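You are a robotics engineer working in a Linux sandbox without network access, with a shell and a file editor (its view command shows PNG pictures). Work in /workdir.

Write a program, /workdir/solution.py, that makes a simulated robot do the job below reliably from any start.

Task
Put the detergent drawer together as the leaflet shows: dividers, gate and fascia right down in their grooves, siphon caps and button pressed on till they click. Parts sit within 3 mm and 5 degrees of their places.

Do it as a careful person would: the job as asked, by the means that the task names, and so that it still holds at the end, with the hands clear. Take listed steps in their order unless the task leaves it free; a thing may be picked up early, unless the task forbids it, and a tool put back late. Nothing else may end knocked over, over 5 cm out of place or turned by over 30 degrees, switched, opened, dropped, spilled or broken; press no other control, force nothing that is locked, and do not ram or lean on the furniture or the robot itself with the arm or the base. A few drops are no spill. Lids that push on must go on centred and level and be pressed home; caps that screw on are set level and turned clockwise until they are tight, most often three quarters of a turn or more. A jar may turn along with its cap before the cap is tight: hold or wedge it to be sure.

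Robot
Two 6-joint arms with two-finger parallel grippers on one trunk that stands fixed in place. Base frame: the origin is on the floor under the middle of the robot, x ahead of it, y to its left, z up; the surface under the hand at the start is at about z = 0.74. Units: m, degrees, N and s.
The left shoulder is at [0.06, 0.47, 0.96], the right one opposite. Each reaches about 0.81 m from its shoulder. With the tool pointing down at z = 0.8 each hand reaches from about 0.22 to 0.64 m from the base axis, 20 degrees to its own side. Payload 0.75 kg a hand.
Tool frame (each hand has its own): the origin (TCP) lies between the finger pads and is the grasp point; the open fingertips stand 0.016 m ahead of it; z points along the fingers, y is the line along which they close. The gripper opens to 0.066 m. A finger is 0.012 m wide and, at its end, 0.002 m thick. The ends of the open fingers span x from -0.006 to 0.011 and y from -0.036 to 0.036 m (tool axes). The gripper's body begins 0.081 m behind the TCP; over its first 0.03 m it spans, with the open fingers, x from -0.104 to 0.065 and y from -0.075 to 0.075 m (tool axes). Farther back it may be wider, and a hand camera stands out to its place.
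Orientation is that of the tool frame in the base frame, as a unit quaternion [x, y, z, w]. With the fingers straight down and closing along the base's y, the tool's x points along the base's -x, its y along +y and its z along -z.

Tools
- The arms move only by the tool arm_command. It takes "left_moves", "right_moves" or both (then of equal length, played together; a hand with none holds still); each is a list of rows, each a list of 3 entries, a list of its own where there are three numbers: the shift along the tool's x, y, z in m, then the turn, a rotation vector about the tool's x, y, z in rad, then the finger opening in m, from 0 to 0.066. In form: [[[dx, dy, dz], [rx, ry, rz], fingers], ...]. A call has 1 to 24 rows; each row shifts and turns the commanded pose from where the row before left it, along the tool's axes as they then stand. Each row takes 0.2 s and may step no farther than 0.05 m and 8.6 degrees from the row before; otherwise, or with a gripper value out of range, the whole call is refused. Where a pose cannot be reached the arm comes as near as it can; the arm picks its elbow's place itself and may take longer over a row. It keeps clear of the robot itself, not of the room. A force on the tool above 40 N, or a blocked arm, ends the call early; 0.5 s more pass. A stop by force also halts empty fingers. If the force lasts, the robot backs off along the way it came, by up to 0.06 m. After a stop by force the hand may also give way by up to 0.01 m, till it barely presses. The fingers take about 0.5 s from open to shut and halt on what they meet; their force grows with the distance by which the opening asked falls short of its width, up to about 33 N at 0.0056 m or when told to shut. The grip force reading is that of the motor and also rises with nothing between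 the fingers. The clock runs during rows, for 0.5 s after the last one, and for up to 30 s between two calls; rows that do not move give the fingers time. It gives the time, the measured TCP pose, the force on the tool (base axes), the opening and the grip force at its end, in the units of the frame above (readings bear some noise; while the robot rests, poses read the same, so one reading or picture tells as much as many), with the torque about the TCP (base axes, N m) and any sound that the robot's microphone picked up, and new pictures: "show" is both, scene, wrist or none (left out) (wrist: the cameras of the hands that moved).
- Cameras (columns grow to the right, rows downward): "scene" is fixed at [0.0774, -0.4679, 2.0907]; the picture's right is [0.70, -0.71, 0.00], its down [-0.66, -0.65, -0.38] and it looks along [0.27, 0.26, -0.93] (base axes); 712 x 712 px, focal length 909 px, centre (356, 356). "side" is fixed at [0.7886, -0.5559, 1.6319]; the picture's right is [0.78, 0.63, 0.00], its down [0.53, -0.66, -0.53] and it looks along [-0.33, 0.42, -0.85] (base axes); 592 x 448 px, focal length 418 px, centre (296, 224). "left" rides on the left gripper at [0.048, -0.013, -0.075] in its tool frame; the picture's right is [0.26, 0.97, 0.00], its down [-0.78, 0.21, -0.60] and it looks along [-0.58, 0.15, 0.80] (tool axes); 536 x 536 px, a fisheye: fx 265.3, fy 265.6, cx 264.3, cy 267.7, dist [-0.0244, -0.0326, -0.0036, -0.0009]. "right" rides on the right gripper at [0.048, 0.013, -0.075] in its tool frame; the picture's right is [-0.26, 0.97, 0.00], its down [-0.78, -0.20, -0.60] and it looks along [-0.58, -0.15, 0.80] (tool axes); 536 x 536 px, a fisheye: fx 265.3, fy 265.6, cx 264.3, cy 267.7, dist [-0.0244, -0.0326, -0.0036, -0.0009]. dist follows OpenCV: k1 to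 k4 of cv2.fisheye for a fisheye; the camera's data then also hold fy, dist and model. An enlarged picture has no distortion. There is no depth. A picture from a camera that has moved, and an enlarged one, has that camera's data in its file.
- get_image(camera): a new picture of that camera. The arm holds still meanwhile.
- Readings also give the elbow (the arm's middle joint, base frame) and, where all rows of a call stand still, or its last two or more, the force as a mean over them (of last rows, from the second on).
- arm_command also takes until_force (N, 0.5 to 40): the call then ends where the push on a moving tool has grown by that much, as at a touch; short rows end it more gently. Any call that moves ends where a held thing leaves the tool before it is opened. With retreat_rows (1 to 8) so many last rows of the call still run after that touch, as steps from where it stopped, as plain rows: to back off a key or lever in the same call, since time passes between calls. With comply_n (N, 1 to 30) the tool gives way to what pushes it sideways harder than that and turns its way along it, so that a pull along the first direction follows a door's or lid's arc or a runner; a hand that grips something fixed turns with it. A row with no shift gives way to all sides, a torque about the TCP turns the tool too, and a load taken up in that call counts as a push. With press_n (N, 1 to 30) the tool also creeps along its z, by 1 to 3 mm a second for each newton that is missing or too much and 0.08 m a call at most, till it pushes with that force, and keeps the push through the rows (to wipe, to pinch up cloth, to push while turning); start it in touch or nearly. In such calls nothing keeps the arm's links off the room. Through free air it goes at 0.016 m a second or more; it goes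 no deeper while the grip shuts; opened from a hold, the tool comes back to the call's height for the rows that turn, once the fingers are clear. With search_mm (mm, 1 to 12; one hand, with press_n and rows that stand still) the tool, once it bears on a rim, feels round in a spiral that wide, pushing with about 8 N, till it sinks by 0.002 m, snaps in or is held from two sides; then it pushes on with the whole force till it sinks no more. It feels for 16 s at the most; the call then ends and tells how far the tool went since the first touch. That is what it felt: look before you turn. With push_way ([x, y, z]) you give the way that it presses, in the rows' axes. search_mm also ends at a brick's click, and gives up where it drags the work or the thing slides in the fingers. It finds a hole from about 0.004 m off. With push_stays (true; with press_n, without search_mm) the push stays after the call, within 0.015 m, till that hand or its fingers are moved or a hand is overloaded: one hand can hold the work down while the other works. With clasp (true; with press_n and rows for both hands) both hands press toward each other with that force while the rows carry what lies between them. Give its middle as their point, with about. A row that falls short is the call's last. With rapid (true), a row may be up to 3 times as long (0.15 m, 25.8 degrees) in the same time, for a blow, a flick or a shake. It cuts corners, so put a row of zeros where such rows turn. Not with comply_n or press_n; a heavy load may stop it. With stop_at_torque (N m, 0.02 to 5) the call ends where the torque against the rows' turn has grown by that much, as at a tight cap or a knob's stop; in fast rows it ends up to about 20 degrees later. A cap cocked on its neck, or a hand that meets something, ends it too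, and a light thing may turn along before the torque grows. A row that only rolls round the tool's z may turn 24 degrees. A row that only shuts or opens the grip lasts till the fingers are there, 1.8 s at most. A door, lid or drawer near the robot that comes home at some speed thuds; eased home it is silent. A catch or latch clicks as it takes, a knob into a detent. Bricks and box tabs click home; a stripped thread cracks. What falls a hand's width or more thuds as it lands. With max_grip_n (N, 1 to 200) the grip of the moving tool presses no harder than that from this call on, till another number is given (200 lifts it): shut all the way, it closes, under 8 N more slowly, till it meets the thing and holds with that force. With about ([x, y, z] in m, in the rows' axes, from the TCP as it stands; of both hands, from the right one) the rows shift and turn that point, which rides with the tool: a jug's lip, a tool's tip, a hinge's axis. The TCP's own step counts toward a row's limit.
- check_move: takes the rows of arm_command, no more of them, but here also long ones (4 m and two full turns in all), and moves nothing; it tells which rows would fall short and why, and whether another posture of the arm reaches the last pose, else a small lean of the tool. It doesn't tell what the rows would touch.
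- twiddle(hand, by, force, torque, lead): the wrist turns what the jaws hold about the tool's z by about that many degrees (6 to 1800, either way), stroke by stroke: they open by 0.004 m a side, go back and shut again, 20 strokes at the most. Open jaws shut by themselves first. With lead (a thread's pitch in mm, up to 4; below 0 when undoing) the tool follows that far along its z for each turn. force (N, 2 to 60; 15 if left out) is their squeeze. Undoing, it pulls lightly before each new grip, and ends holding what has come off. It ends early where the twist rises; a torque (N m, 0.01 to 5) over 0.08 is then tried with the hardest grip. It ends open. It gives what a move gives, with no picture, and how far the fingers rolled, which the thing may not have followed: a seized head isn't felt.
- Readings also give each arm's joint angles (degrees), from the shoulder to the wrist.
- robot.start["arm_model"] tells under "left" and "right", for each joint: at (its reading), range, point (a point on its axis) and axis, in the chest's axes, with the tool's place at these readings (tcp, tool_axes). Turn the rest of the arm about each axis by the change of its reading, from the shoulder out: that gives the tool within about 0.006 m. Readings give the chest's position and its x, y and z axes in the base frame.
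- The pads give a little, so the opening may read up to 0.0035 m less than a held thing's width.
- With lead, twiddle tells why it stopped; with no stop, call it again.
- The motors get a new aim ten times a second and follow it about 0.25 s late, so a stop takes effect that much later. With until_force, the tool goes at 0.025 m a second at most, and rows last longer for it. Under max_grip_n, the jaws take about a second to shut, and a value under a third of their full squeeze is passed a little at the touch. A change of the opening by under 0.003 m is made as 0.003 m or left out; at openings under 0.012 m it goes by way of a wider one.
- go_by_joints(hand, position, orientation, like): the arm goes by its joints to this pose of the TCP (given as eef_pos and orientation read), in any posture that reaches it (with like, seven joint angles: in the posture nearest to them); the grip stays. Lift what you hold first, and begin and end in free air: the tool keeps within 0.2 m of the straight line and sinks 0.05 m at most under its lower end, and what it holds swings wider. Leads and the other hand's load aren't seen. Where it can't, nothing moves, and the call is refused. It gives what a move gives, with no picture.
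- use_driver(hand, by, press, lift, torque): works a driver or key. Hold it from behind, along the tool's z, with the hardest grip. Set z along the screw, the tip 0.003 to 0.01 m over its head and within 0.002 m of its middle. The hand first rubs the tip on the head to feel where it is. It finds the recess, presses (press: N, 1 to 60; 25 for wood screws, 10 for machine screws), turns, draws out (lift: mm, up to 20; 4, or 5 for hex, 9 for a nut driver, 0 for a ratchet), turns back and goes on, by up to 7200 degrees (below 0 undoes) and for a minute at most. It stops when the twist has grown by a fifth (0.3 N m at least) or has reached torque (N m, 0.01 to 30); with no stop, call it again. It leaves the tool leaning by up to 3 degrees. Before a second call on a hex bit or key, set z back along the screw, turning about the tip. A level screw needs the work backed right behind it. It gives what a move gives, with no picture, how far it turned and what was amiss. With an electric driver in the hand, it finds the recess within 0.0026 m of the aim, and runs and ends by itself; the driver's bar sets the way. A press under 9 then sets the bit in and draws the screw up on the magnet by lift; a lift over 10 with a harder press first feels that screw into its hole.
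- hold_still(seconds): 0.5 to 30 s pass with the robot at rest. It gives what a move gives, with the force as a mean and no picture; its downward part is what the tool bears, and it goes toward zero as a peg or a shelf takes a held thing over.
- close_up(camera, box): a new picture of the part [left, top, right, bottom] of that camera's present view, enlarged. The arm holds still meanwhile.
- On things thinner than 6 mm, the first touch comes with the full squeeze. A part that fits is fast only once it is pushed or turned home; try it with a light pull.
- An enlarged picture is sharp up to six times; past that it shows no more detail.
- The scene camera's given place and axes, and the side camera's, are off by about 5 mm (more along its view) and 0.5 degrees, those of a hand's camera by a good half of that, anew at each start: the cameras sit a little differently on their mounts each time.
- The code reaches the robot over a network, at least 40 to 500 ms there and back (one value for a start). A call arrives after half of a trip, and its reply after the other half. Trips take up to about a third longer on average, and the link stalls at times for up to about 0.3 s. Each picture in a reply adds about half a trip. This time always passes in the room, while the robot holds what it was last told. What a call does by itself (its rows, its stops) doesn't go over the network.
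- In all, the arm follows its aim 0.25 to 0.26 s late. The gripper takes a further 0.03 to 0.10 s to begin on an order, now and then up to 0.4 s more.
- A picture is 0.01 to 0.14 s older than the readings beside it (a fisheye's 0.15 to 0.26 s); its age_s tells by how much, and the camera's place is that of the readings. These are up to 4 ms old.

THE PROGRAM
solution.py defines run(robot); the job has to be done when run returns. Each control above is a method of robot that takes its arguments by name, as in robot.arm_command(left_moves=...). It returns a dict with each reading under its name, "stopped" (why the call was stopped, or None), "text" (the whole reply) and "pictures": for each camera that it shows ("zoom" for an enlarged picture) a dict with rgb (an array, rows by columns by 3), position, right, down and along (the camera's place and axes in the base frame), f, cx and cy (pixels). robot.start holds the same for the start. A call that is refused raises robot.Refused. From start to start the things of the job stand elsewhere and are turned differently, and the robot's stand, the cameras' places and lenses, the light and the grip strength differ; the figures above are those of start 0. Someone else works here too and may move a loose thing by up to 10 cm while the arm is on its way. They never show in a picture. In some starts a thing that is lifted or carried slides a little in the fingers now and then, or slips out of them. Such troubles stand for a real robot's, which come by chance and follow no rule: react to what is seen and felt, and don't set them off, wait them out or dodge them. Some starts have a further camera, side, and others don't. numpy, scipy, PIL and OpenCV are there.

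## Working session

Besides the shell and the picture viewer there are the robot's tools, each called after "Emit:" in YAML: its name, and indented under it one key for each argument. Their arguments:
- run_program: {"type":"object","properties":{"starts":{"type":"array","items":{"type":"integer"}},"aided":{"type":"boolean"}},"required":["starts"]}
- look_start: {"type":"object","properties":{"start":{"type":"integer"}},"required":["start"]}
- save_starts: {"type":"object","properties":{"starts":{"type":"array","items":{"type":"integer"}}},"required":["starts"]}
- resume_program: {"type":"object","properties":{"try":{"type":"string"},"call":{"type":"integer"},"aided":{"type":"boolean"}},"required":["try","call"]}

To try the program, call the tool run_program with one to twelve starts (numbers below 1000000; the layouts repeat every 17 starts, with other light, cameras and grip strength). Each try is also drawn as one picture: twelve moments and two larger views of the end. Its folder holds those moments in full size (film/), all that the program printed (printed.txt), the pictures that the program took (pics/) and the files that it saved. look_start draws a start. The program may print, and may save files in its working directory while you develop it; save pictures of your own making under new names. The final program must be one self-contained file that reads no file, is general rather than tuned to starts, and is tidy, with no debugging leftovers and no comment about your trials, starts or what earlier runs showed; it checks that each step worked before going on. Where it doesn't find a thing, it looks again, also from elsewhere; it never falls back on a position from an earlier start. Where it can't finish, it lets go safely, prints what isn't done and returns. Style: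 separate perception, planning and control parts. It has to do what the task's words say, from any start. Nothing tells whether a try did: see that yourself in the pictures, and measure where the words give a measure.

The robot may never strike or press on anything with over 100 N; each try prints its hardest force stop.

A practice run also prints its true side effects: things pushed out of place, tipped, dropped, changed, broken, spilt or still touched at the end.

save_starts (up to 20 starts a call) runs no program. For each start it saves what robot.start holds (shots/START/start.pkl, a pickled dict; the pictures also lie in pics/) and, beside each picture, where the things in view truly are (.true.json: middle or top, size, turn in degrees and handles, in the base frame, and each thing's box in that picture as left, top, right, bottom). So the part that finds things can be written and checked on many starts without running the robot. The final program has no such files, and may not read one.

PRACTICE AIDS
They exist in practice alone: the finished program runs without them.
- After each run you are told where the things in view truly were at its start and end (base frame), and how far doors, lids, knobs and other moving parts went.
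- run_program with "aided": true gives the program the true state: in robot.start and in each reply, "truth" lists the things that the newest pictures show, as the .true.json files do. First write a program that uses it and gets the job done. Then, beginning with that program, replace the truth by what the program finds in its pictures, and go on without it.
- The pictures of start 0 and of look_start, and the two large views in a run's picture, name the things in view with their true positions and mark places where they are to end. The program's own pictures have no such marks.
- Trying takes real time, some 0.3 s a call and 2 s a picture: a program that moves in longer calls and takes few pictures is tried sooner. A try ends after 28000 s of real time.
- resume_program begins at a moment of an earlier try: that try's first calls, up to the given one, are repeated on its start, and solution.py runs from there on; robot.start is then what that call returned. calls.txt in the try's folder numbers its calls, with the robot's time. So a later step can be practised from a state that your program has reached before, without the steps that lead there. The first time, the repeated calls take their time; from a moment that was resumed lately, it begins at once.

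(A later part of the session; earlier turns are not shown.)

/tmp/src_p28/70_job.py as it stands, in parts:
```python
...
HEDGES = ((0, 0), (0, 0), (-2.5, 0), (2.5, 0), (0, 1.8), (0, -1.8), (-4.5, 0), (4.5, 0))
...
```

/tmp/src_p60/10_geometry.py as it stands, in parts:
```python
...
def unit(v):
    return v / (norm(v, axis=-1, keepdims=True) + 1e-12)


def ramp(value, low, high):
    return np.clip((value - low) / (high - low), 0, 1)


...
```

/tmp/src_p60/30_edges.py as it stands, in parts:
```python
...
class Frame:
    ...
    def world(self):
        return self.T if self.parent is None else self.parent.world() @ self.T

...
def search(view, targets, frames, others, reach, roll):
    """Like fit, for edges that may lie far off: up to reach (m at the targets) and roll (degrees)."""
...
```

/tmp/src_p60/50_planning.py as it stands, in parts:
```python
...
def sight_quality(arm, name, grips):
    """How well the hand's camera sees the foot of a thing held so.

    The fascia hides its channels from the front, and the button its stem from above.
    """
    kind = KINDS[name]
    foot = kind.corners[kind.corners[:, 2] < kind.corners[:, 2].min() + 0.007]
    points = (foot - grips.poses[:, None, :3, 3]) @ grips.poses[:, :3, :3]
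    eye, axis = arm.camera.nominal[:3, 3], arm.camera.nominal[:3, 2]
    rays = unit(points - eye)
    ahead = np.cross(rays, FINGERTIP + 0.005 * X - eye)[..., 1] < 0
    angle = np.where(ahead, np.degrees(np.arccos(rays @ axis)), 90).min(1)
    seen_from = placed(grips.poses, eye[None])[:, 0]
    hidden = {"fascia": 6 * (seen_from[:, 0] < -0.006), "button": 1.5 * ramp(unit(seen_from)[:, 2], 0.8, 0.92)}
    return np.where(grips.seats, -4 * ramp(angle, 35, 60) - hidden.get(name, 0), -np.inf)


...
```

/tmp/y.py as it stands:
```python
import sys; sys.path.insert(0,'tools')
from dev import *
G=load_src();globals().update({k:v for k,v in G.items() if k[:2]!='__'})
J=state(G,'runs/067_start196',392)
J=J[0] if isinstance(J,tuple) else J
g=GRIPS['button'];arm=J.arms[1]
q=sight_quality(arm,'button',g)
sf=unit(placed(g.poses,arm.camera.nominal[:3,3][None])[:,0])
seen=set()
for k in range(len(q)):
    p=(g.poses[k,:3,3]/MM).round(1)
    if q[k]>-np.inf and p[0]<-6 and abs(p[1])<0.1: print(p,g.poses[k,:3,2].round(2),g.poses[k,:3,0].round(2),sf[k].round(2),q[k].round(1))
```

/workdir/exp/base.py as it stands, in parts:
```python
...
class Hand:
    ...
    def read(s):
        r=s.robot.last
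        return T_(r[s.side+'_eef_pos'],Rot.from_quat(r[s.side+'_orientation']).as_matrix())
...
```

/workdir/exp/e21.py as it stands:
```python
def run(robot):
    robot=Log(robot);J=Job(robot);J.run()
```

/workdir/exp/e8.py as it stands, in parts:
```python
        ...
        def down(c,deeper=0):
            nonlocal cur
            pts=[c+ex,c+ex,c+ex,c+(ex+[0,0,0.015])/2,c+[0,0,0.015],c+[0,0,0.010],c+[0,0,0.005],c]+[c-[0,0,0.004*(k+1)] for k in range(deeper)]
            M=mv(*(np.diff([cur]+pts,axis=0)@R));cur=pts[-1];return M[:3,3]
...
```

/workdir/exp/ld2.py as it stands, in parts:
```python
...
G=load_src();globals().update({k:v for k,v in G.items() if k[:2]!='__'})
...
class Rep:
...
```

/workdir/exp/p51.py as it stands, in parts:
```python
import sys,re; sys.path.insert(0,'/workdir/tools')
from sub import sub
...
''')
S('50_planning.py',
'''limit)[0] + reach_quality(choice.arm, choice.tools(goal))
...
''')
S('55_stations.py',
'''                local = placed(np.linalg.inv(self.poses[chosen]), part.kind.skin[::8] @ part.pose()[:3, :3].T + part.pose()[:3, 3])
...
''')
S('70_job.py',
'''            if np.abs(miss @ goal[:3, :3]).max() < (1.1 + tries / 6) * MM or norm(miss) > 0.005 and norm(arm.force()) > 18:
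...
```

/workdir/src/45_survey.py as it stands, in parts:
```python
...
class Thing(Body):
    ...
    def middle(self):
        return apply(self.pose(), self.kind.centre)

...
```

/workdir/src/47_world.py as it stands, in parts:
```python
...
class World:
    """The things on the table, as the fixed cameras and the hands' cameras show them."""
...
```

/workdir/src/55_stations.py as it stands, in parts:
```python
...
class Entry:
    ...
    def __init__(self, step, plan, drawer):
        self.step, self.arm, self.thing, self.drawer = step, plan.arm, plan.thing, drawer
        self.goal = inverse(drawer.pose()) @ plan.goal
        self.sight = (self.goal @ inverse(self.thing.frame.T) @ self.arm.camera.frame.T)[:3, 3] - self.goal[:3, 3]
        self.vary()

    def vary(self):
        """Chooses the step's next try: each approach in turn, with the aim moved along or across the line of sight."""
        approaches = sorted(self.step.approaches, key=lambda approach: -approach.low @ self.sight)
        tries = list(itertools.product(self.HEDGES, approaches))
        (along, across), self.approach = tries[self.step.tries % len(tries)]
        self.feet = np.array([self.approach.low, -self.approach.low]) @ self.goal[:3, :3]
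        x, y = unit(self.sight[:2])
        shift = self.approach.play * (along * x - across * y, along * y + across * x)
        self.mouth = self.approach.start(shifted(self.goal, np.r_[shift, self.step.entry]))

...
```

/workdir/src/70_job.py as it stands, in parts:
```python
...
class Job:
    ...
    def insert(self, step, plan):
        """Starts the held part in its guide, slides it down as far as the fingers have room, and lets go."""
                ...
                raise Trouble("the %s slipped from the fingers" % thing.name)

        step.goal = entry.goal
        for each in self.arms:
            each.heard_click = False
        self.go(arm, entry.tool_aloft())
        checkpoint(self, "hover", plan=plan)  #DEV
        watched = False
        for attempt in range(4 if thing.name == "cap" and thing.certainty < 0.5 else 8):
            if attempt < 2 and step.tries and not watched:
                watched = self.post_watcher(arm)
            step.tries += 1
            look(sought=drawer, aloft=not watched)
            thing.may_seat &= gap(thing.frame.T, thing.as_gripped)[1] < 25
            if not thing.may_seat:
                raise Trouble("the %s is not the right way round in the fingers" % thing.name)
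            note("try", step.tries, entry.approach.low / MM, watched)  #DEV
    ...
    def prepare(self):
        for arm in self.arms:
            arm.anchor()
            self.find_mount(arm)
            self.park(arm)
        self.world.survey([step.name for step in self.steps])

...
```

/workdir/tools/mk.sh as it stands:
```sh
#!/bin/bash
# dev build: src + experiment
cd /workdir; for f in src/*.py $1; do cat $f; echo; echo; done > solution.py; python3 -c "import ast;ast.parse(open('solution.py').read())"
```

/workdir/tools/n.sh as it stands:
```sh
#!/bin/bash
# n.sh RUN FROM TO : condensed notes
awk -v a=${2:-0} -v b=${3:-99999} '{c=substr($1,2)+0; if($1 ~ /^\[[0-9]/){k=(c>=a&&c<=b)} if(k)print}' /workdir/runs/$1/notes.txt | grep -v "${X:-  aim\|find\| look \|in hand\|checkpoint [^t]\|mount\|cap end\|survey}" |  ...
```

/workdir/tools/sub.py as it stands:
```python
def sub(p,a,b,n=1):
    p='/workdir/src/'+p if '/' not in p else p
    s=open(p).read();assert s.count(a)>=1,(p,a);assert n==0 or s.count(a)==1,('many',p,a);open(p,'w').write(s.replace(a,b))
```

```bash
cd /workdir; export OMP_NUM_THREADS=1 OPENBLAS_NUM_THREADS=1; sed -i "s#'runs/067_start196'#'067_start196'#" /tmp/y.py; python3 /tmp/y.py | head -70
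```

```text
[-11.5   0.   22.8] [ 1.  0. -0.] [-0.  0. -1.] [-0.95  0.14 -0.29] -0.0
[-11.5   0.   17.2] [ 1.  0. -0.] [0. 0. 1.] [-0.79 -0.12  0.61] -4.0
[-11.    0.   24.3] [ 0.99  0.   -0.13] [-0.13  0.   -0.99] [-0.98  0.14 -0.15] -0.0
[-11.8   0.   18.7] [ 0.99  0.   -0.13] [0.13 0.   0.99] [-0.71 -0.12  0.69] -4.0
[-10.4   0.   25.7] [ 0.97  0.   -0.26] [-0.26  0.   -0.97] [-0.99  0.14 -0.02] -0.0
[-11.8   0.   20.3] [ 0.97  0.   -0.26] [0.26 0.   0.97] [-0.63 -0.11  0.77] -4.0
[-9.6  0.  27. ] [ 0.92  0.   -0.38] [-0.38  0.   -0.92] [-0.99  0.13  0.11] -0.0
[-11.7   0.   21.8] [ 0.92  0.   -0.38] [0.38 0.   0.92] [-0.54 -0.11  0.84] -4.4
[-8.6  0.  28.2] [ 0.87  0.   -0.5 ] [-0.5   0.   -0.87] [-0.96  0.13  0.23] -0.0
[-11.4   0.   23.3] [ 0.87  0.   -0.5 ] [0.5  0.   0.87] [-0.44 -0.11  0.89] -5.1
[-7.4  0.  29.2] [ 0.79  0.   -0.61] [-0.61  0.   -0.79] [-0.93  0.13  0.35] -0.0
[-10.8   0.   24.8] [ 0.79  0.   -0.61] [0.61 0.   0.79] [-0.34 -0.11  0.93] -5.5
[-6.2  0.  30.1] [ 0.71  0.   -0.71] [-0.71  0.   -0.71] [-0.88  0.12  0.46] -0.0
[-10.1   0.   26.2] [ 0.71  0.   -0.71] [0.71 0.   0.71] [-0.24 -0.11  0.96] -5.5
[-9.2  0.  27.4] [ 0.61  0.   -0.79] [0.79 0.   0.61] [-0.13 -0.11  0.99] -5.5
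[-8.2  0.  28.6] [ 0.5   0.   -0.87] [0.87 0.   0.5 ] [-0.02 -0.11  0.99] -5.5
[-7.   0.  29.6] [ 0.38  0.   -0.92] [0.92 0.   0.38] [ 0.08 -0.11  0.99] -5.5
[-13.5   0.   22.8] [ 1.  0. -0.] [-0.  0. -1.] [-0.95  0.14 -0.28] -0.0
[-13.5   0.   17.2] [ 1.  0. -0.] [0. 0. 1.] [-0.79 -0.12  0.6 ] -4.0
[-13.    0.   24.5] [ 0.99  0.   -0.13] [-0.13  0.   -0.99] [-0.98  0.14 -0.15] -0.0
[-13.7   0.   19. ] [ 0.99  0.   -0.13] [0.13 0.   0.99] [-0.72 -0.11  0.69] -4.0
[-12.3   0.   26.2] [ 0.97  0.   -0.26] [-0.26  0.   -0.97] [-0.99  0.13 -0.02] -0.0
[-13.8   0.   20.8] [ 0.97  0.   -0.26] [0.26 0.   0.97] [-0.64 -0.11  0.76] -4.0
[-11.4   0.   27.8] [ 0.92  0.   -0.38] [-0.38  0.   -0.92] [-0.99  0.13  0.11] -0.0
[-13.5   0.   22.6] [ 0.92  0.   -0.38] [0.38 0.   0.92] [-0.55 -0.11  0.83] -4.4
[-10.3   0.   29.2] [ 0.87  0.   -0.5 ] [-0.5   0.   -0.87] [-0.96  0.13  0.23] -0.0
[-13.1   0.   24.3] [ 0.87  0.   -0.5 ] [0.5  0.   0.87] [-0.45 -0.11  0.89] -5.1
[-9.   0.  30.4] [ 0.79  0.   -0.61] [-0.61  0.   -0.79] [-0.93  0.12  0.35] -0.0
[-12.4   0.   26. ] [ 0.79  0.   -0.61] [0.61 0.   0.79] [-0.35 -0.11  0.93] -5.5
[-7.6  0.  31.5] [ 0.71  0.   -0.71] [-0.71  0.   -0.71] [-0.88  0.12  0.46] -0.0
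[-11.5   0.   27.6] [ 0.71  0.   -0.71] [0.71 0.   0.71] [-0.25 -0.11  0.96] -5.5
[-10.4   0.   29. ] [ 0.61  0.   -0.79] [0.79 0.   0.61] [-0.14 -0.11  0.98] -5.5
[-9.2  0.  30.3] [ 0.5   0.   -0.87] [0.87 0.   0.5 ] [-0.03 -0.11  0.99] -5.5
[-7.8  0.  31.4] [ 0.38  0.   -0.92] [0.92 0.   0.38] [ 0.08 -0.11  0.99] -5.5
[-6.2  0.  32.3] [ 0.26  0.   -0.97] [0.97 0.   0.26] [ 0.18 -0.11  0.98] -1.5
[-7.   0.  29.6] [ 0.38 -0.   -0.92] [ 0.92 -0.    0.38] [ 0.08 -0.11  0.99] -5.5
[-8.2  0.  28.6] [ 0.5  -0.   -0.87] [ 0.87 -0.    0.5 ] [-0.02 -0.11  0.99] -5.5
[-9.2  0.  27.4] [ 0.61 -0.   -0.79] [ 0.79 -0.    0.61] [-0.13 -0.11  0.99] -5.5
[-10.1   0.   26.2] [ 0.71 -0.   -0.71] [ 0.71 -0.    0.71] [-0.24 -0.11  0.96] -5.5
[-6.2  0.  30.1] [ 0.71 -0.   -0.71] [-0.71  0.   -0.71] [-0.88  0.12  0.46] -0.0
[-10.8   0.   24.8] [ 0.79 -0.   -0.61] [ 0.61 -0.    0.79] [-0.34 -0.11  0.93] -5.5
[-7.4  0.  29.2] [ 0.79 -0.   -0.61] [-0.61  0.   -0.79] [-0.93  0.13  0.35] -0.0
[-11.4   0.   23.3] [ 0.87 -0.   -0.5 ] [ 0.5  -0.    0.87] [-0.44 -0.11  0.89] -5.1
[-8.6  0.  28.2] [ 0.87 -0.   -0.5 ] [-0.5   0.   -0.87] [-0.96  0.13  0.23] -0.0
[-11.7   0.   21.8] [ 0.92 -0.   -0.38] [ 0.38 -0.    0.92] [-0.54 -0.11  0.84] -4.4
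[-9.6  0.  27. ] [ 0.92 -0.   -0.38] [-0.38  0.   -0.92] [-0.99  0.13  0.11] -0.0
[-11.8   0.   20.3] [ 0.97 -0.   -0.26] [ 0.26 -0.    0.97] [-0.63 -0.11  0.77] -4.0
[-10.4   0.   25.7] [ 0.97 -0.   -0.26] [-0.26  0.   -0.97] [-0.99  0.14 -0.02] -0.0
[-11.8   0.   18.7] [ 0.99 -0.   -0.13] [ 0.13 -0.    0.99] [-0.71 -0.12  0.69] -4.0
[-11.    0.   24.3] [ 0.99 -0.   -0.13] [-0.13  0.   -0.99] [-0.98  0.14 -0.15] -0.0
[-11.5   0.   17.2] [ 1. -0. -0.] [ 0. -0.  1.] [-0.79 -0.12  0.61] -4.0
[-11.5   0.   22.8] [ 1. -0. -0.] [-0.  0. -1.] [-0.95  0.14 -0.29] -0.0
[-6.2  0.  32.3] [ 0.26 -0.   -0.97] [ 0.97 -0.    0.26] [ 0.18 -0.11  0.98] -1.5
[-7.8  0.  31.4] [ 0.38 -0.   -0.92] [ 0.92 -0.    0.38] [ 0.08 -0.11  0.99] -5.5
[-9.2  0.  30.3] [ 0.5  -0.   -0.87] [ 0.87 -0.    0.5 ] [-0.03 -0.11  0.99] -5.5
[-10.4   0.   29. ] [ 0.61 -0.   -0.79] [ 0.79 -0.    0.61] [-0.14 -0.11  0.98] -5.5
[-11.5   0.   27.6] [ 0.71 -0.   -0.71] [ 0.71 -0.    0.71] [-0.25 -0.11  0.96] -5.5
[-7.6  0.  31.5] [ 0.71 -0.   -0.71] [-0.71  0.   -0.71] [-0.88  0.12  0.46] -0.0
[-12.4   0.   26. ] [ 0.79 -0.   -0.61] [ 0.61 -0.    0.79] [-0.35 -0.11  0.93] -5.5
[-9.   0.  30.4] [ 0.79 -0.   -0.61] [-0.61  0.   -0.79] [-0.93  0.12  0.35] -0.0
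[-13.1   0.   24.3] [ 0.87 -0.   -0.5 ] [ 0.5  -0.    0.87] [-0.45 -0.11  0.89] -5.1
[-10.3   0.   29.2] [ 0.87 -0.   -0.5 ] [-0.5   0.   -0.87] [-0.96  0.13  0.23] -0.0
[-13.5   0.   22.6] [ 0.92 -0.   -0.38] [ 0.38 -0.    0.92] [-0.55 -0.11  0.83] -4.4
[-11.4   0.   27.8] [ 0.92 -0.   -0.38] [-0.38  0.   -0.92] [-0.99  0.13  0.11] -0.0
[-13.8   0.   20.8] [ 0.97 -0.   -0.26] [ 0.26 -0.    0.97] [-0.64 -0.11  0.76] -4.0
[-12.3   0.   26.2] [ 0.97 -0.   -0.26] [-0.26  0.   -0.97] [-0.99  0.13 -0.02] -0.0
[-13.7   0.   19. ] [ 0.99 -0.   -0.13] [ 0.13 -0.    0.99] [-0.72 -0.11  0.69] -4.0
[-13.    0.   24.5] [ 0.99 -0.   -0.13] [-0.13  0.   -0.99] [-0.98  0.14 -0.15] -0.0
[-13.5   0.   17.2] [ 1. -0. -0.] [ 0. -0.  1.] [-0.79 -0.12  0.6 ] -4.0
[-13.5   0.   22.8] [ 1. -0. -0.] [-0.  0. -1.] [-0.95  0.14 -0.28] -0.0
```

```bash
cd /workdir; export OMP_NUM_THREADS=1 OPENBLAS_NUM_THREADS=1; cat > /tmp/p62.py <<'E'
import sys; sys.path.insert(0,'/workdir/tools')
from sub import sub
sub('50_planning.py','''    hidden = {"fascia": 6 * (seen_from[:, 0] < -0.006), "button": 1.5 * ramp(unit(seen_from)[:, 2], 0.8, 0.92)}
''','''    steep = unit(seen_from)[:, 2]
    hidden = {"fascia": 6 * (seen_from[:, 0] < -0.006),
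              "button": 1.5 * ramp(steep, 0.8, 0.92) + 5 * (1 - ramp(steep, 0.12, 0.22))}
''')
sub('50_planning.py','''    The fascia hides its channels from the front, and the button its stem from above.
''','''    The fascia hides its channels from the front, and the button its stem from above and its socket from low down.
''')
sub('70_job.py','''range(4 if thing.name == "cap" and thing.certainty < 0.5 else 8):''','''range(len(entry.hedges)):''')
sub('55_stations.py','''        self.vary()

    def vary''','''        self.hedges = self.HEDGES[:4] if step.clicks else self.HEDGES
        self.vary()

    def vary''')
sub('55_stations.py','''itertools.product(self.HEDGES, approaches)''','''itertools.product(self.hedges, approaches)''')
E
python3 /tmp/p62.py; (python3 exp/ld2.py 067_start196 93 106 "World.letdowns=[]" | cut -c1-200 | head -50) ; python3 exp/ld2.py 067_start200 687 730 "World.letdowns=[]" | grep -v "  aim" | cut -c1-200 | head -50
```

```text
[105 0s] find siphon board 0.77 [ 0.42 -0.31  0.75] [0. 0. 1.]
[105 0s] find divider board 0.63 [0.44 0.25 0.75] [ 0. -0.  1.]
[105 0s] leaflet [(13694, array([0.63, 0.17])), (9941, array([0.83, 0.32])), (70943, array([0.69, 0.06])), (56101, array([0.7 , 0.15]))]
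[105 0s] find leaflet 0.37 [0.81 0.34 0.87] [-0. -0.  1.]
[105 0s] find cover 0.79 [ 0.43 -0.31  0.76] [-0. -0.  1.]
[105 0s] find gate 0.63 [0.38 0.22 0.78] [ 0.   -0.02  1.  ]
[105 0s] find cap 0.8 [ 0.33 -0.29  0.76] [-1.    0.01  0.01]
[105 0s] find cap 0.63 [ 0.3  -0.36  0.75] [-0.94  0.17  0.29]
[105 0s] find button 0.6 [ 0.33 -0.41  0.76] [-1.   -0.01 -0.05]
[105 0s] find fascia 0.6 [0.41 0.35 0.78] [-0. -0.  1.]
[105 0s] find short divider 0.59 [0.49 0.18 0.77] [-0.    0.01  1.  ]
[105 0s] cap end 40 0.91 0.53 0.41 0.31 0.31
[105 0s] survey [('drawer', np.float64(0.76)), ('long divider', np.float64(0.65)), ('short divider', np.float64(0.55)), ('siphon board', np.float64(0.77)), ('divider board', np.float64(0.63)), ('leafl
[105 0s] next short divider -3.0 -3.0 best -1.0
stop at 106 arm_command
[687 0s] next button -3.6 -3.3 best -3.3
[691 0s] look 207 [ 1.88  1.09 -1.11  0.29  0.21  0.28] sipho:0.69 butto:0.57
[692 0s] look 208 [ 0.98  1.66 -1.65  0.47 -0.18  0.13] sipho:0.59 butto:0.70
[692 0s] next button None -inf best -inf
stop at 695 close_up
```

```bash
cd /workdir; export OMP_NUM_THREADS=1 OPENBLAS_NUM_THREADS=1; cat > exp/ld0.py <<'E'
# replays the first survey of runs with the present source
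import sys;sys.path.insert(0,'exp')
from ld2 import *
import io
os.makedirs('/tmp/rep',exist_ok=True);os.chdir('/tmp/rep')
for name in sys.argv[1:]:
    run='/workdir/runs/'+name
    out=io.StringIO();G['_dev']['on']=True;G['_dev']['f']=out;G['checkpoint']=lambda *a,**k:None
    try:
        J=Job(Rep(run,0,60));J.prepare()
    except Stop: print(name,'stopped');continue
    old=[l for l in open(run+'/notes.txt') if 'find leaflet' in l][0]
    print(name,[l.split('find leaflet')[1][:28] for l in out.getvalue().split('\n') if 'find leaflet' in l],'old',old.split('find leaflet')[1][:28],len(J.world.things),flush=True)
E
(python3 exp/ld0.py 067_start196 067_start193 067_start194 067_start195 067_start197 > /tmp/a.txt 2>&1 &) ; python3 exp/ld0.py 067_start198 067_start199 067_start200 066_start188 066_start189; sleep 5; cat /tmp/a.txt
```

```text
067_start198 [' 0.5 [0.76 0.   0.87] [0.   '] old  0.5 [0.76 0.   0.87] [0.    13
067_start199 [' 0.63 [ 0.7  -0.06  0.87] [0'] old  0.63 [ 0.7  -0.06  0.87] [0 13
067_start200 [' 0.61 [0.71 0.03 0.87] [-0. '] old  0.61 [0.71 0.03 0.87] [-0.  13
066_start188 [' 0.7 [ 0.76 -0.14  0.87] [ 0'] old  0.7 [ 0.76 -0.14  0.87] [ 0 13
066_start189 [' 0.71 [ 0.75 -0.01  0.87] [-'] old  0.71 [ 0.75 -0.01  0.87] [- 13
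067_start196 [' 0.23 [0.67 0.06 0.87] [0. 0'] old  0.37 [0.81 0.34 0.87] [-0.  13
067_start193 [' 0.71 [ 0.75 -0.09  0.87] [ '] old  0.71 [ 0.75 -0.09  0.87] [  13
067_start194 [' 0.67 [0.77 0.02 0.87] [-0. '] old  0.67 [0.77 0.02 0.87] [-0.  13
067_start195 [' 0.64 [0.66 0.   0.87] [ 0. '] old  0.64 [0.66 0.   0.87] [ 0.  13
067_start197 [' 0.69 [0.73 0.01 0.87] [-0. '] old  0.69 [0.73 0.01 0.87] [-0.  13
```

```bash
cd /workdir; export OMP_NUM_THREADS=1 OPENBLAS_NUM_THREADS=1; cat > /tmp/old.py <<'E'
import re
World.letdowns=[]
for f,n in (('50_planning.py','sight_quality'),('55_stations.py','free_spots')):
    s=open('/tmp/src_p60/'+f).read()
    exec(re.search(r'^def %s\(.*?(?=^\S(?<!^def %s))'%(n,'x') if 0 else r'(?ms)^def %s\(.*?\n\n\n'%n,s).group(0))
_bf=best_fit
def best_fit(view,thing,guesses,others,*a,**k):
    r=_bf(view,thing,guesses,others,*a,**k)
    if thing.name=='button': print('   bf',len(guesses),round(r,2),thing.middle().round(4))
    return r
E
python3 exp/ld2.py 067_start200 687 732 "$(cat /tmp/old.py)" | grep -v "  aim" | cut -c1-200 | tail -32
```

```text
[687 0s] next button -3.6 -3.3 best -3.3
[691 0s] look 207 [ 1.88  1.09 -1.11  0.29  0.21  0.28] sipho:0.69 butto:0.57
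   bf 48 0.7 [ 0.37 -0.46  0.75]
[692 0s] look 208 [ 0.98  1.66 -1.65  0.47 -0.18  0.13] sipho:0.59 butto:0.70
[692 0s] next button None -inf best -inf
[696 0s] look 209 [-3.19 -1.78 -1.64 -0.48  0.21 -0.12] sipho:0.60 butto:0.69
   bf 48 0.74 [ 0.37 -0.46  0.75]
[697 0s] look 210 [ 0.15  0.17 -1.3   0.02  0.34 -0.24] sipho:0.50 butto:0.72
[697 0s] take button right -1.08 lean 7.0 [-11.04   0.    24.28] 0.022 0.013000000000000001
   bf 48 0.62 [ 0.37 -0.46  0.75]
[702 0s] look 211 [-0.78  0.04  0.23  0.63  0.93  0.34] sipho:0.70 butto:0.61
[704 0s] look 212 [-0.17 -0.11 -0.22 -0.25  0.43  0.08] sipho:0.65 butto:0.68
[706 0s] gripped [ 1.33 -2.51  1.08] 0.0212
[709 0s]   in hand [0. 0. 0. 0. 0. 0.]
[709 0s] look 213 [-0.27  0.22  0.66  0.16  0.38  0.12] sipho:0.76 butto:0.67
[709 0s] set down at [ 0.44 -0.29  0.76] [-1.  0.  0.]
[712 0s]   in hand [0. 0. 0. 0. 0. 0.]
[712 0s] look 214 [-0.23  0.42 -0.16  0.19 -0.49 -0.01] sipho:0.68 butto:0.48
   bf 48 0.32 [ 0.44 -0.3   0.76]
   bf 1 0.34 [ 0.44 -0.3   0.76]
[718 0s] look 215 [-0.02  0.25  0.28  0.03 -0.19  0.13] sipho:0.71 butto:0.34
[718 0s] next button -2.8 -2.8 best -2.8
[721 0s] look 216 [ 1.15 -0.62 -0.04 -0.16 -0.2   0.09] drawe:0.21 sipho:0.78 cover:0.84 butto:0.27
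   bf 48 0.35 [ 0.44 -0.3   0.76]
   bf 1 0.36 [ 0.44 -0.3   0.76]
[722 0s] look 217 [-0.4   0.58 -0.14  0.18  0.17  0.08] sipho:0.79 butto:0.35
[722 0s] take button right -2.91 lean 38.0 [-7.42  0.   29.22] 0.022 0.013000000000000001
   bf 48 0.27 [ 0.46 -0.3   0.76]
   bf 1 0.25 [ 0.44 -0.3   0.76]
[725 0s] lengthwise drawer [-4.73  0.04] [ -2.  -2.  -2.   7.  -3.   4.  -8.  -9. -10.  -9.  -9.]
[725 0s] look 218 [-0.44  1.09  0.51  0.44 -0.03  0.04] drawe:0.75 sipho:0.78 butto:0.25
stop at 727 close_up
```

```bash
cd /workdir; rm -rf /tmp/src_p62; cp -r src /tmp/src_p62; tools/mk.sh exp/e21.py; python3 -c "import ast;ast.parse(open('solution.py').read())"
```

```text
(no output)
```

Emit:
run_program:
  starts: [200,196,202,204,205,206,207,208]

```text
start 200: the program ran to its end; ended at 1727 s after 798 calls; force stops 1, the hardest at 40 N; side effects: none; picture: runs/068_start200/film.png
truly, at the start (base frame, m): detergent drawer middle [0.432, -0.08, 0.764], turned 166.0 degrees; long divider middle [0.524, -0.315, 0.771], turned -91.0 degrees; short divider middle [0.444, 0.247, 0.771], turned -93.0 degrees; short divider middle [0.44, 0.182, 0.771], turned -93.0 degrees; liquid gate middle [0.332, 0.22, 0.776], turned -93.0 degrees; softener cover middle [0.444, -0.314, 0.759], turned -91.0 degrees; drawer fascia middle [0.398, 0.317, 0.784], turned -93.0 degrees; siphon cap middle [0.31, -0.241, 0.754], turned -161.0 degrees; siphon cap middle [0.37, -0.288, 0.757], turned -69.0 degrees; release button middle [0.367, -0.459, 0.748], turned 130.0 degrees; siphon board middle [0.439, -0.313, 0.751], turned -91.0 degrees; divider board middle [0.394, 0.255, 0.75], turned -93.0 degrees; drawer leaflet middle [0.732, 0.031, 0.873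], turned -80.0 degrees
truly, at the end (base frame, m): detergent drawer middle [0.412, -0.048, 0.764], turned -72.0 degrees; long divider middle [0.413, -0.048, 0.766], turned -72.0 degrees; short divider middle [0.428, -0.005, 0.766], turned 108.0 degrees; short divider middle [0.451, -0.075, 0.766], turned 108.0 degrees; liquid gate middle [0.382, -0.047, 0.771], turned 107.0 degrees; softener cover middle [0.451, -0.075, 0.792], turned 108.0 degrees; drawer fascia middle [0.377, 0.065, 0.775], turned -72.0 degrees; siphon cap middle [0.462, -0.11, 0.766], turned 173.0 degrees; siphon cap middle [0.439, -0.04, 0.766], turned 15.0 degrees; release button middle [0.416, -0.15, 0.785], turned -72.0 degrees
the cap does not enter its guide
the right arm was stopped: stopped in row 1 (right hand): the force on the tool passed its limit at 40 N (the readings are from after the stop); the commanded pose is now the measured one
the button is not where it was
The drawer is put together.

start 196: the program ran to its end; ended at 1212 s after 481 calls; force stops 0; side effects: none; picture: runs/068_start196/film.png
truly, at the start (base frame, m): detergent drawer middle [0.43, -0.045, 0.764], turned 8.0 degrees; long divider middle [0.508, -0.288, 0.771], turned -78.0 degrees; short divider middle [0.498, 0.25, 0.771], turned -94.0 degrees; short divider middle [0.494, 0.185, 0.771], turned -94.0 degrees; liquid gate middle [0.386, 0.224, 0.776], turned -94.0 degrees; softener cover middle [0.43, -0.305, 0.759], turned -78.0 degrees; drawer fascia middle [0.419, 0.356, 0.784], turned 152.0 degrees; siphon cap middle [0.33, -0.282, 0.757], turned 70.0 degrees; siphon cap middle [0.299, -0.351, 0.753], turned -148.0 degrees; release button middle [0.334, -0.401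, 0.757], turned 134.0 degrees; siphon board middle [0.425, -0.306, 0.751], turned -78.0 degrees; divider board middle [0.449, 0.258, 0.75], turned -94.0 degrees; drawer leaflet middle [0.705, 0.06, 0.873], turned -90.0 degrees
truly, at the end (base frame, m): detergent drawer middle [0.362, -0.048, 0.764], turned -91.0 degrees; long divider middle [0.362, -0.048, 0.766], turned -91.0 degrees; short divider middle [0.389, -0.087, 0.766], turned 89.0 degrees; short divider middle [0.391, -0.013, 0.766], turned 89.0 degrees; liquid gate middle [0.334, -0.037, 0.771], turned -92.0 degrees; softener cover middle [0.389, -0.086, 0.792], turned -92.0 degrees; drawer fascia middle [0.365, 0.07, 0.775], turned -91.0 degrees; siphon cap middle [0.388, -0.124, 0.766], turned -49.0 degrees; siphon cap middle [0.39, -0.05, 0.766], turned -168.0 degrees; release button middle [0.332, -0.146, 0.785], turned -91.0 degrees
The drawer is put together.

start 202: the program ran to its end; ended at 1019 s after 480 calls; force stops 0; side effects: none; picture: runs/068_start202/film.png
truly, at the start (base frame, m): detergent drawer middle [0.479, -0.132, 0.764], turned 39.0 degrees; long divider middle [0.552, -0.422, 0.771], turned -91.0 degrees; short divider middle [0.53, 0.155, 0.771], turned -93.0 degrees; short divider middle [0.527, 0.09, 0.771], turned -93.0 degrees; liquid gate middle [0.419, 0.127, 0.776], turned -93.0 degrees; softener cover middle [0.476, -0.445, 0.759], turned 91.0 degrees; drawer fascia middle [0.467, 0.273, 0.784], turned 68.0 degrees; siphon cap middle [0.359, -0.31, 0.757], turned 107.0 degrees; siphon cap middle [0.357, -0.404, 0.757], turned 38.0 degrees; release button middle [0.354, -0.495, 0.757], turned 47.0 degrees; divider board middle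 [0.481, 0.162, 0.75], turned -93.0 degrees; siphon board middle [0.449, -0.401, 0.751], turned -87.0 degrees
truly, at the end (base frame, m): detergent drawer middle [0.398, -0.108, 0.764], turned -87.0 degrees; long divider middle [0.398, -0.108, 0.766], turned -87.0 degrees; short divider middle [0.424, -0.07, 0.766], turned 92.0 degrees; short divider middle [0.428, -0.144, 0.766], turned 92.0 degrees; liquid gate middle [0.369, -0.099, 0.771], turned 93.0 degrees; softener cover middle [0.428, -0.144, 0.792], turned 93.0 degrees; drawer fascia middle [0.392, 0.01, 0.775], turned -87.0 degrees; siphon cap middle [0.429, -0.182, 0.766], turned -67.0 degrees; siphon cap middle [0.426, -0.108, 0.766], turned -170.0 degrees; release button middle [0.375, -0.208, 0.785], turned -87.0 degrees
The drawer is put together.

start 204: the program ran to its end; ended at 1177 s after 538 calls; force stops 0; side effects: none; picture: runs/068_start204/film.png
truly, at the start (base frame, m): detergent drawer middle [0.49, -0.169, 0.764], turned 8.0 degrees; long divider middle [0.589, -0.429, 0.771], turned -89.0 degrees; short divider middle [0.52, 0.149, 0.771], turned -93.0 degrees; short divider middle [0.517, 0.084, 0.771], turned -93.0 degrees; liquid gate middle [0.408, 0.121, 0.776], turned -93.0 degrees; softener cover middle [0.509, -0.43, 0.759], turned -89.0 degrees; drawer fascia middle [0.473, 0.219, 0.784], turned -93.0 degrees; siphon cap middle [0.454, -0.34, 0.757], turned 35.0 degrees; siphon cap middle [0.428, -0.386, 0.757], turned -33.0 degrees; release button middle [0.367, -0.494, 0.748], turned -157.0 degrees; divider board middle [0.47, 0.156, 0.75], turned -93.0 degrees; siphon board middle [0.504, -0.43, 0.751], turned -89.0 degrees; drawer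 leaflet middle [0.742, -0.03, 0.873], turned -88.0 degrees
truly, at the end (base frame, m): detergent drawer middle [0.472, -0.095, 0.764], turned -22.0 degrees; long divider middle [0.472, -0.096, 0.766], turned -22.0 degrees; short divider middle [0.518, -0.084, 0.766], turned 158.0 degrees; short divider middle [0.449, -0.056, 0.766], turned 158.0 degrees; liquid gate middle [0.452, -0.118, 0.771], turned -22.0 degrees; softener cover middle [0.518, -0.084, 0.792], turned -23.0 degrees; drawer fascia middle [0.363, -0.05, 0.775], turned -22.0 degrees; siphon cap middle [0.552, -0.098, 0.766], turned 0.0 degrees; siphon cap middle [0.483, -0.07, 0.766], turned 3.0 degrees; release button middle [0.553, -0.159, 0.785], turned -22.0 degrees
The drawer is put together.

start 205: the program ran to its end; ended at 1317 s after 602 calls; force stops 2, the hardest at 46 N; side effects: none; picture: runs/068_start205/film.png
truly, at the start (base frame, m): detergent drawer middle [0.469, -0.045, 0.764], turned 58.0 degrees; long divider middle [0.574, -0.351, 0.771], turned -99.0 degrees; short divider middle [0.55, 0.217, 0.771], turned -88.0 degrees; short divider middle [0.553, 0.152, 0.771], turned -88.0 degrees; liquid gate middle [0.442, 0.18, 0.776], turned -88.0 degrees; softener cover middle [0.495, -0.339, 0.759], turned -99.0 degrees; drawer fascia middle [0.498, 0.283, 0.784], turned -88.0 degrees; siphon cap middle [0.373, -0.262, 0.754], turned 176.0 degrees; siphon cap middle [0.386, -0.297, 0.757], turned 26.0 degrees; release button middle [0.356, -0.371, 0.754], turned -66.0 degrees; divider board middle [0.5, 0.221, 0.75], turned -88.0 degrees; siphon board middle [0.49, -0.338, 0.751], turned -99.0 degrees
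truly, at the end (base frame, m): detergent drawer middle [0.427, -0.041, 0.764], turned -85.0 degrees; long divider middle [0.427, -0.041, 0.766], turned -85.0 degrees; short divider middle [0.458, -0.076, 0.766], turned 95.0 degrees; short divider middle [0.451, -0.002, 0.766], turned 95.0 degrees; liquid gate middle [0.398, -0.033, 0.771], turned 96.0 degrees; softener cover middle [0.458, -0.076, 0.792], turned 95.0 degrees; drawer fascia middle [0.416, 0.076, 0.775], turned -85.0 degrees; siphon cap middle [0.461, -0.113, 0.766], turned 48.0 degrees; siphon cap middle [0.455, -0.039, 0.766], turned 30.0 degrees; release button middle [0.408, -0.142, 0.785], turned 95.0 degrees
the cap sticks in its holder
the right arm was stopped: stopped in row 7 (right hand): the force on the tool passed its limit at 44 N (the readings are from after the stop); the commanded pose is now the measured one
the right arm was stopped: stopped in row 7 (right hand): the force on the tool passed its limit at 46 N (the readings are from after the stop); the commanded pose is now the measured one
The drawer is put together.

start 206: the program ran to its end; ended at 948 s after 467 calls; force stops 0; side effects: none; picture: runs/068_start206/film.png
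truly, at the start (base frame, m): detergent drawer middle [0.501, -0.12, 0.764], turned -17.0 degrees; long divider middle [0.59, -0.431, 0.771], turned -93.0 degrees; short divider middle [0.519, 0.165, 0.771], turned -95.0 degrees; short divider middle [0.513, 0.1, 0.771], turned -95.0 degrees; liquid gate middle [0.406, 0.142, 0.776], turned -95.0 degrees; softener cover middle [0.528, -0.368, 0.759], turned -92.0 degrees; drawer fascia middle [0.511, 0.263, 0.784], turned -96.0 degrees; siphon cap middle [0.389, -0.355, 0.757], turned -49.0 degrees; siphon cap middle [0.303, -0.442, 0.748], turned 12.0 degrees; release button middle [0.401, -0.491, 0.757], turned -175.0 degrees; divider board middle [0.47, 0.175, 0.75], turned -95.0 degrees; siphon board middle [0.505, -0.428, 0.751], turned -93.0 degrees
truly, at the end (base frame, m): detergent drawer middle [0.458, -0.103, 0.764], turned -59.0 degrees; long divider middle [0.458, -0.103, 0.766], turned -59.0 degrees; short divider middle [0.502, -0.121, 0.766], turned -59.0 degrees; short divider middle [0.464, -0.057, 0.766], turned -59.0 degrees; liquid gate middle [0.429, -0.109, 0.771], turned 121.0 degrees; softener cover middle [0.501, -0.121, 0.792], turned -59.0 degrees; drawer fascia middle [0.398, -0.001, 0.775], turned -59.0 degrees; siphon cap middle [0.521, -0.153, 0.766], turned 43.0 degrees; siphon cap middle [0.483, -0.089, 0.766], turned 147.0 degrees; release button middle [0.485, -0.202, 0.785], turned -59.0 degrees
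The drawer is put together.

start 207: the program ran to its end; ended at 1275 s after 600 calls; force stops 0; side effects: none; picture: runs/068_start207/film.png
truly, at the start (base frame, m): detergent drawer middle [0.459, -0.142, 0.764], turned 178.0 degrees; long divider middle [0.556, -0.439, 0.771], turned -91.0 degrees; short divider middle [0.535, 0.117, 0.771], turned -90.0 degrees; short divider middle [0.535, 0.052, 0.771], turned -90.0 degrees; liquid gate middle [0.425, 0.084, 0.776], turned -90.0 degrees; softener cover middle [0.476, -0.437, 0.759], turned -91.0 degrees; drawer fascia middle [0.556, 0.274, 0.775], turned 97.0 degrees; siphon cap middle [0.356, -0.342, 0.757], turned -94.0 degrees; siphon cap middle [0.366, -0.424, 0.757], turned -126.0 degrees; release button middle [0.445, -0.557, 0.757], turned -63.0 degrees; divider board middle [0.485, 0.122, 0.75], turned -90.0 degrees
truly, at the end (base frame, m): detergent drawer middle [0.477, -0.1, 0.764], turned -1.0 degrees; long divider middle [0.478, -0.1, 0.766], turned -1.0 degrees; short divider middle [0.442, -0.071, 0.766], turned 179.0 degrees; short divider middle [0.516, -0.073, 0.766], turned 179.0 degrees; liquid gate middle [0.467, -0.128, 0.771], turned 179.0 degrees; softener cover middle [0.517, -0.072, 0.792], turned -1.0 degrees; drawer fascia middle [0.36, -0.098, 0.775], turned -1.0 degrees; siphon cap middle [0.479, -0.072, 0.766], turned -69.0 degrees; siphon cap middle [0.553, -0.073, 0.766], turned -7.0 degrees; release button middle [0.576, -0.13, 0.785], turned -1.0 degrees
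The drawer is put together.

start 208: the program ran to its end; ended at 1187 s after 511 calls; force stops 0; side effects: none; picture: runs/068_start208/film.png
truly, at the start (base frame, m): detergent drawer middle [0.476, -0.039, 0.764], turned -138.0 degrees; long divider middle [0.491, -0.379, 0.771], turned -85.0 degrees; short divider middle [0.48, 0.217, 0.771], turned -92.0 degrees; short divider middle [0.478, 0.152, 0.771], turned -92.0 degrees; liquid gate middle [0.369, 0.187, 0.776], turned -92.0 degrees; softener cover middle [0.415, -0.382, 0.759], turned -102.0 degrees; drawer fascia middle [0.454, 0.334, 0.784], turned 98.0 degrees; siphon cap middle [0.357, -0.227, 0.757], turned -162.0 degrees; siphon cap middle [0.313, -0.299, 0.757], turned -99.0 degrees; release button middle [0.329, -0.45, 0.757], turned 147.0 degrees; divider board middle [0.43, 0.223, 0.75], turned -92.0 degrees; yellow t-shirt middle [0.675, 0.464, 0.775], its own corners (two of the hem, then the upper outer ends) [[0.68, 0.544, 0.742], [0.698, 0.468, 0.741], [0.577, 0.447, 0.741], [0.748, 0.524, 0.743]], the middle of its top edge [0.622, 0.372, 0.742], 17% lying open; siphon board middle [0.418, -0.33, 0.751], turned -86.0 degrees
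truly, at the end (base frame, m): detergent drawer middle [0.404, -0.031, 0.764], turned -98.0 degrees; long divider middle [0.404, -0.031, 0.766], turned -98.0 degrees; short divider middle [0.437, 0.001, 0.766], turned 82.0 degrees; short divider middle [0.427, -0.073, 0.766], turned -99.0 degrees; liquid gate middle [0.377, -0.017, 0.771], turned -98.0 degrees; softener cover middle [0.427, -0.073, 0.792], turned 82.0 degrees; drawer fascia middle [0.421, 0.085, 0.775], turned -98.0 degrees; siphon cap middle [0.421, -0.11, 0.766], turned -4.0 degrees; siphon cap middle [0.431, -0.036, 0.766], turned -5.0 degrees; release button middle [0.362, -0.125, 0.785], turned 82.0 degrees
The drawer is put together.
```

```bash
cd /workdir; grep -n "TROUBLE" runs/068_start205/notes.txt runs/068_start200/notes.txt | cut -c1-150; tools/n.sh 068_start205 180 420 | grep -v "faces\|rel \|watched" | head -80
```

```text
runs/068_start205/notes.txt:301:[298 658s] TROUBLE the cap sticks in its holder
runs/068_start205/notes.txt:406:[411 904s] TROUBLE the right arm was stopped: stopped in row 7 (right hand): the force on the tool passed its limit at
runs/068_start205/notes.txt:423:[434 971s] TROUBLE the right arm was stopped: stopped in row 7 (right hand): the force on the tool passed its limit at
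runs/068_start200/notes.txt:358:[344 725s] TROUBLE the cap does not enter its guide
runs/068_start200/notes.txt:410:[402 877s] TROUBLE the right arm was stopped: stopped in row 1 (right hand): the force on the tool passed its limit at
runs/068_start200/notes.txt:621:[647 1402s] TROUBLE the button is not where it was
[180 405s] down 0.000
[185 416s] off seat short divider 0.48 [ 0.1 -0.06 0.91] 1.061
[185 416s] next gate -3.1 -3.1 best -1.1
[189 433s] take gate left -2.95 lean 31.0 [-5.92 0. 46.66] 0.003 0.013
[199 459s] gripped [-0.86 -0.58 -0.1 ] 0.002
[201 461s] hangs 19 [101. 0. 18. 101. 0. 0. 1. 0.]
[203 465s] hangs 39 [84. -0. -0. 15. 0. 1. 1. 1.]
[207 472s] try 1 [ 0. 26.5 0. ] False
[213 481s] down 0.000
[218 491s] off seat gate 0.36 [ 0.07 0.27 -0.46] -0.298
[218 491s] next cap -3.6 -3.9 best -3.3
[223 512s] lengthwise drawer [5.3 0.17] [-14. -13. -10. -8. -7. -3. 10. 10. -6. -8. -9.]
[228 522s] lengthwise drawer [ 3.69 -0.25] [-11. -10. -9. -9. 1. 5. 7. 7. -6. -8. -9.]
[228 522s] take cap right -3.64 lean 38.0 [ 7.02 -0. 37.92] 0.016 0.013
[235 536s] floor 2.195
[237 539s] gripped [-1.43 0.2 1.36] 0.015
[239 541s] hangs 19 [51. 33. 0. 33. 32. 0. 1. 1. 1. 1.]
[241 544s] hangs 39 [45. -0. -0. 24. -0. 0. 1. 1. 1. 1.]
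[243 544s] lengthwise drawer [-2.74 0.43] [-11. -10. -10. 7. 11. 5. -6. -9. -8. -8. -9.]
[247 555s] try 1 [0. 0. 0.] False
[259 573s] down 0.012
[263 581s] off seat cap 0.61 [0.31 0. 1.47] 1.493
[267 593s] off seat cap 0.41 [-0.02 -0.2 0.31] 0.336
[271 603s] SOUND ['heard: snap']
[271 603s] pressed 9 6.0 [ 1.79 2.11 -2.48] [-2.79 -4.11 9.67] proud 0.4
[275 607s] off seat cap 0.4 [-0.05 -0.14 -1.48] -1.445
[275 607s] next cap -2.6 -2.6 best -2.0
[279 620s] take cap right -2.84 lean 33.0 [ 4.47 -0. 39.43] 0.016 0.013
[285 632s] floor 1.599
[287 636s] gripped [-0.42 -1.14 0.61] 0.014
[289 638s] hangs 27 [ 0. 18. 10. -0. 0. 1. 1. 1.]
[292 644s] hangs 27 [ 0. 17. 0. -0. 0. 1. 1. 1.]
[295 650s] hangs 27 [-0. 16. 0. -0. 0. 1. 1. 1.]
[298 658s] TROUBLE the cap sticks in its holder
[298 658s] checkpoint trouble
[311 668s] leaflet [(124931, array([ 0.78, -0.13])), (124791, array([ 0.78, -0.13]))]
[311 668s] next cap -4.7 -4.6 best -3.4
[322 707s] take cap right -3.35 lean 17.0 [ 7.02 0. 37.92] 0.016 0.013
[330 722s] gripped [-1.09 -1.1 1.21] 0.014
[332 725s] hangs 28 [42. 29. 0. 34. 0. 0. 1. 0.]
[334 728s] hangs 39 [44. 20. 0. 35. 0. 1. 1. 0.]
[340 738s] try 1 [0. 0. 0.] False
[350 751s] down 0.012
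[354 758s] off seat cap 0.57 [ 0.29 -0.03 1.36] 1.385
[358 771s] off seat cap 0.37 [-0.04 -0.04 1.09] 1.122
[362 781s] SOUND ['heard: snap']
[362 781s] pressed 9 0.0 [ 0.72 -1.01 -5.7 ] [-0.93 1.54 10.02] proud -0.5
[366 785s] off seat cap 0.39 [-0.05 -0.04 0.14] 0.180
[366 785s] next cover -1.9 -1.9 best -1.9
[371 804s] take cover right -1.93 lean 30.0 [-8.17 0. 24.56] 0.005 0.013
[378 816s] gripped [ 0.05 0.04 -0.02] 0.004
[380 819s] hangs 19 [123. 0. -0. 123. 0. -0. 0. 1. 1. 0. 1. 1.]
[382 822s] hangs 39 [110. -0. -0. 16. 0. -0. 0. 1. 1. 1. 1. 1.]
[386 831s] try 1 [60. 0. 0.] False
[393 842s] down 0.000
[398 851s] off seat cover 0.72 [-0.74 -0.38 0.39] 1.922
[398 851s] next button None -inf best -inf
[404 876s] take button right -7.02 lean 39.0 [-11.93 7.95 13.2 ] 0.026 0.009
[411 904s] STOPPED right stopped in row 7 (right hand): the force on the tool passed its limit at 44 N (the readings are from after the stop); the commanded pose is now t
[411 904s] TROUBLE the right arm was stopped: stopped in row 7 (right hand): the force on the tool passed its limit at 44 N (the readings are from after the stop); the co
[411 904s] checkpoint trouble
```

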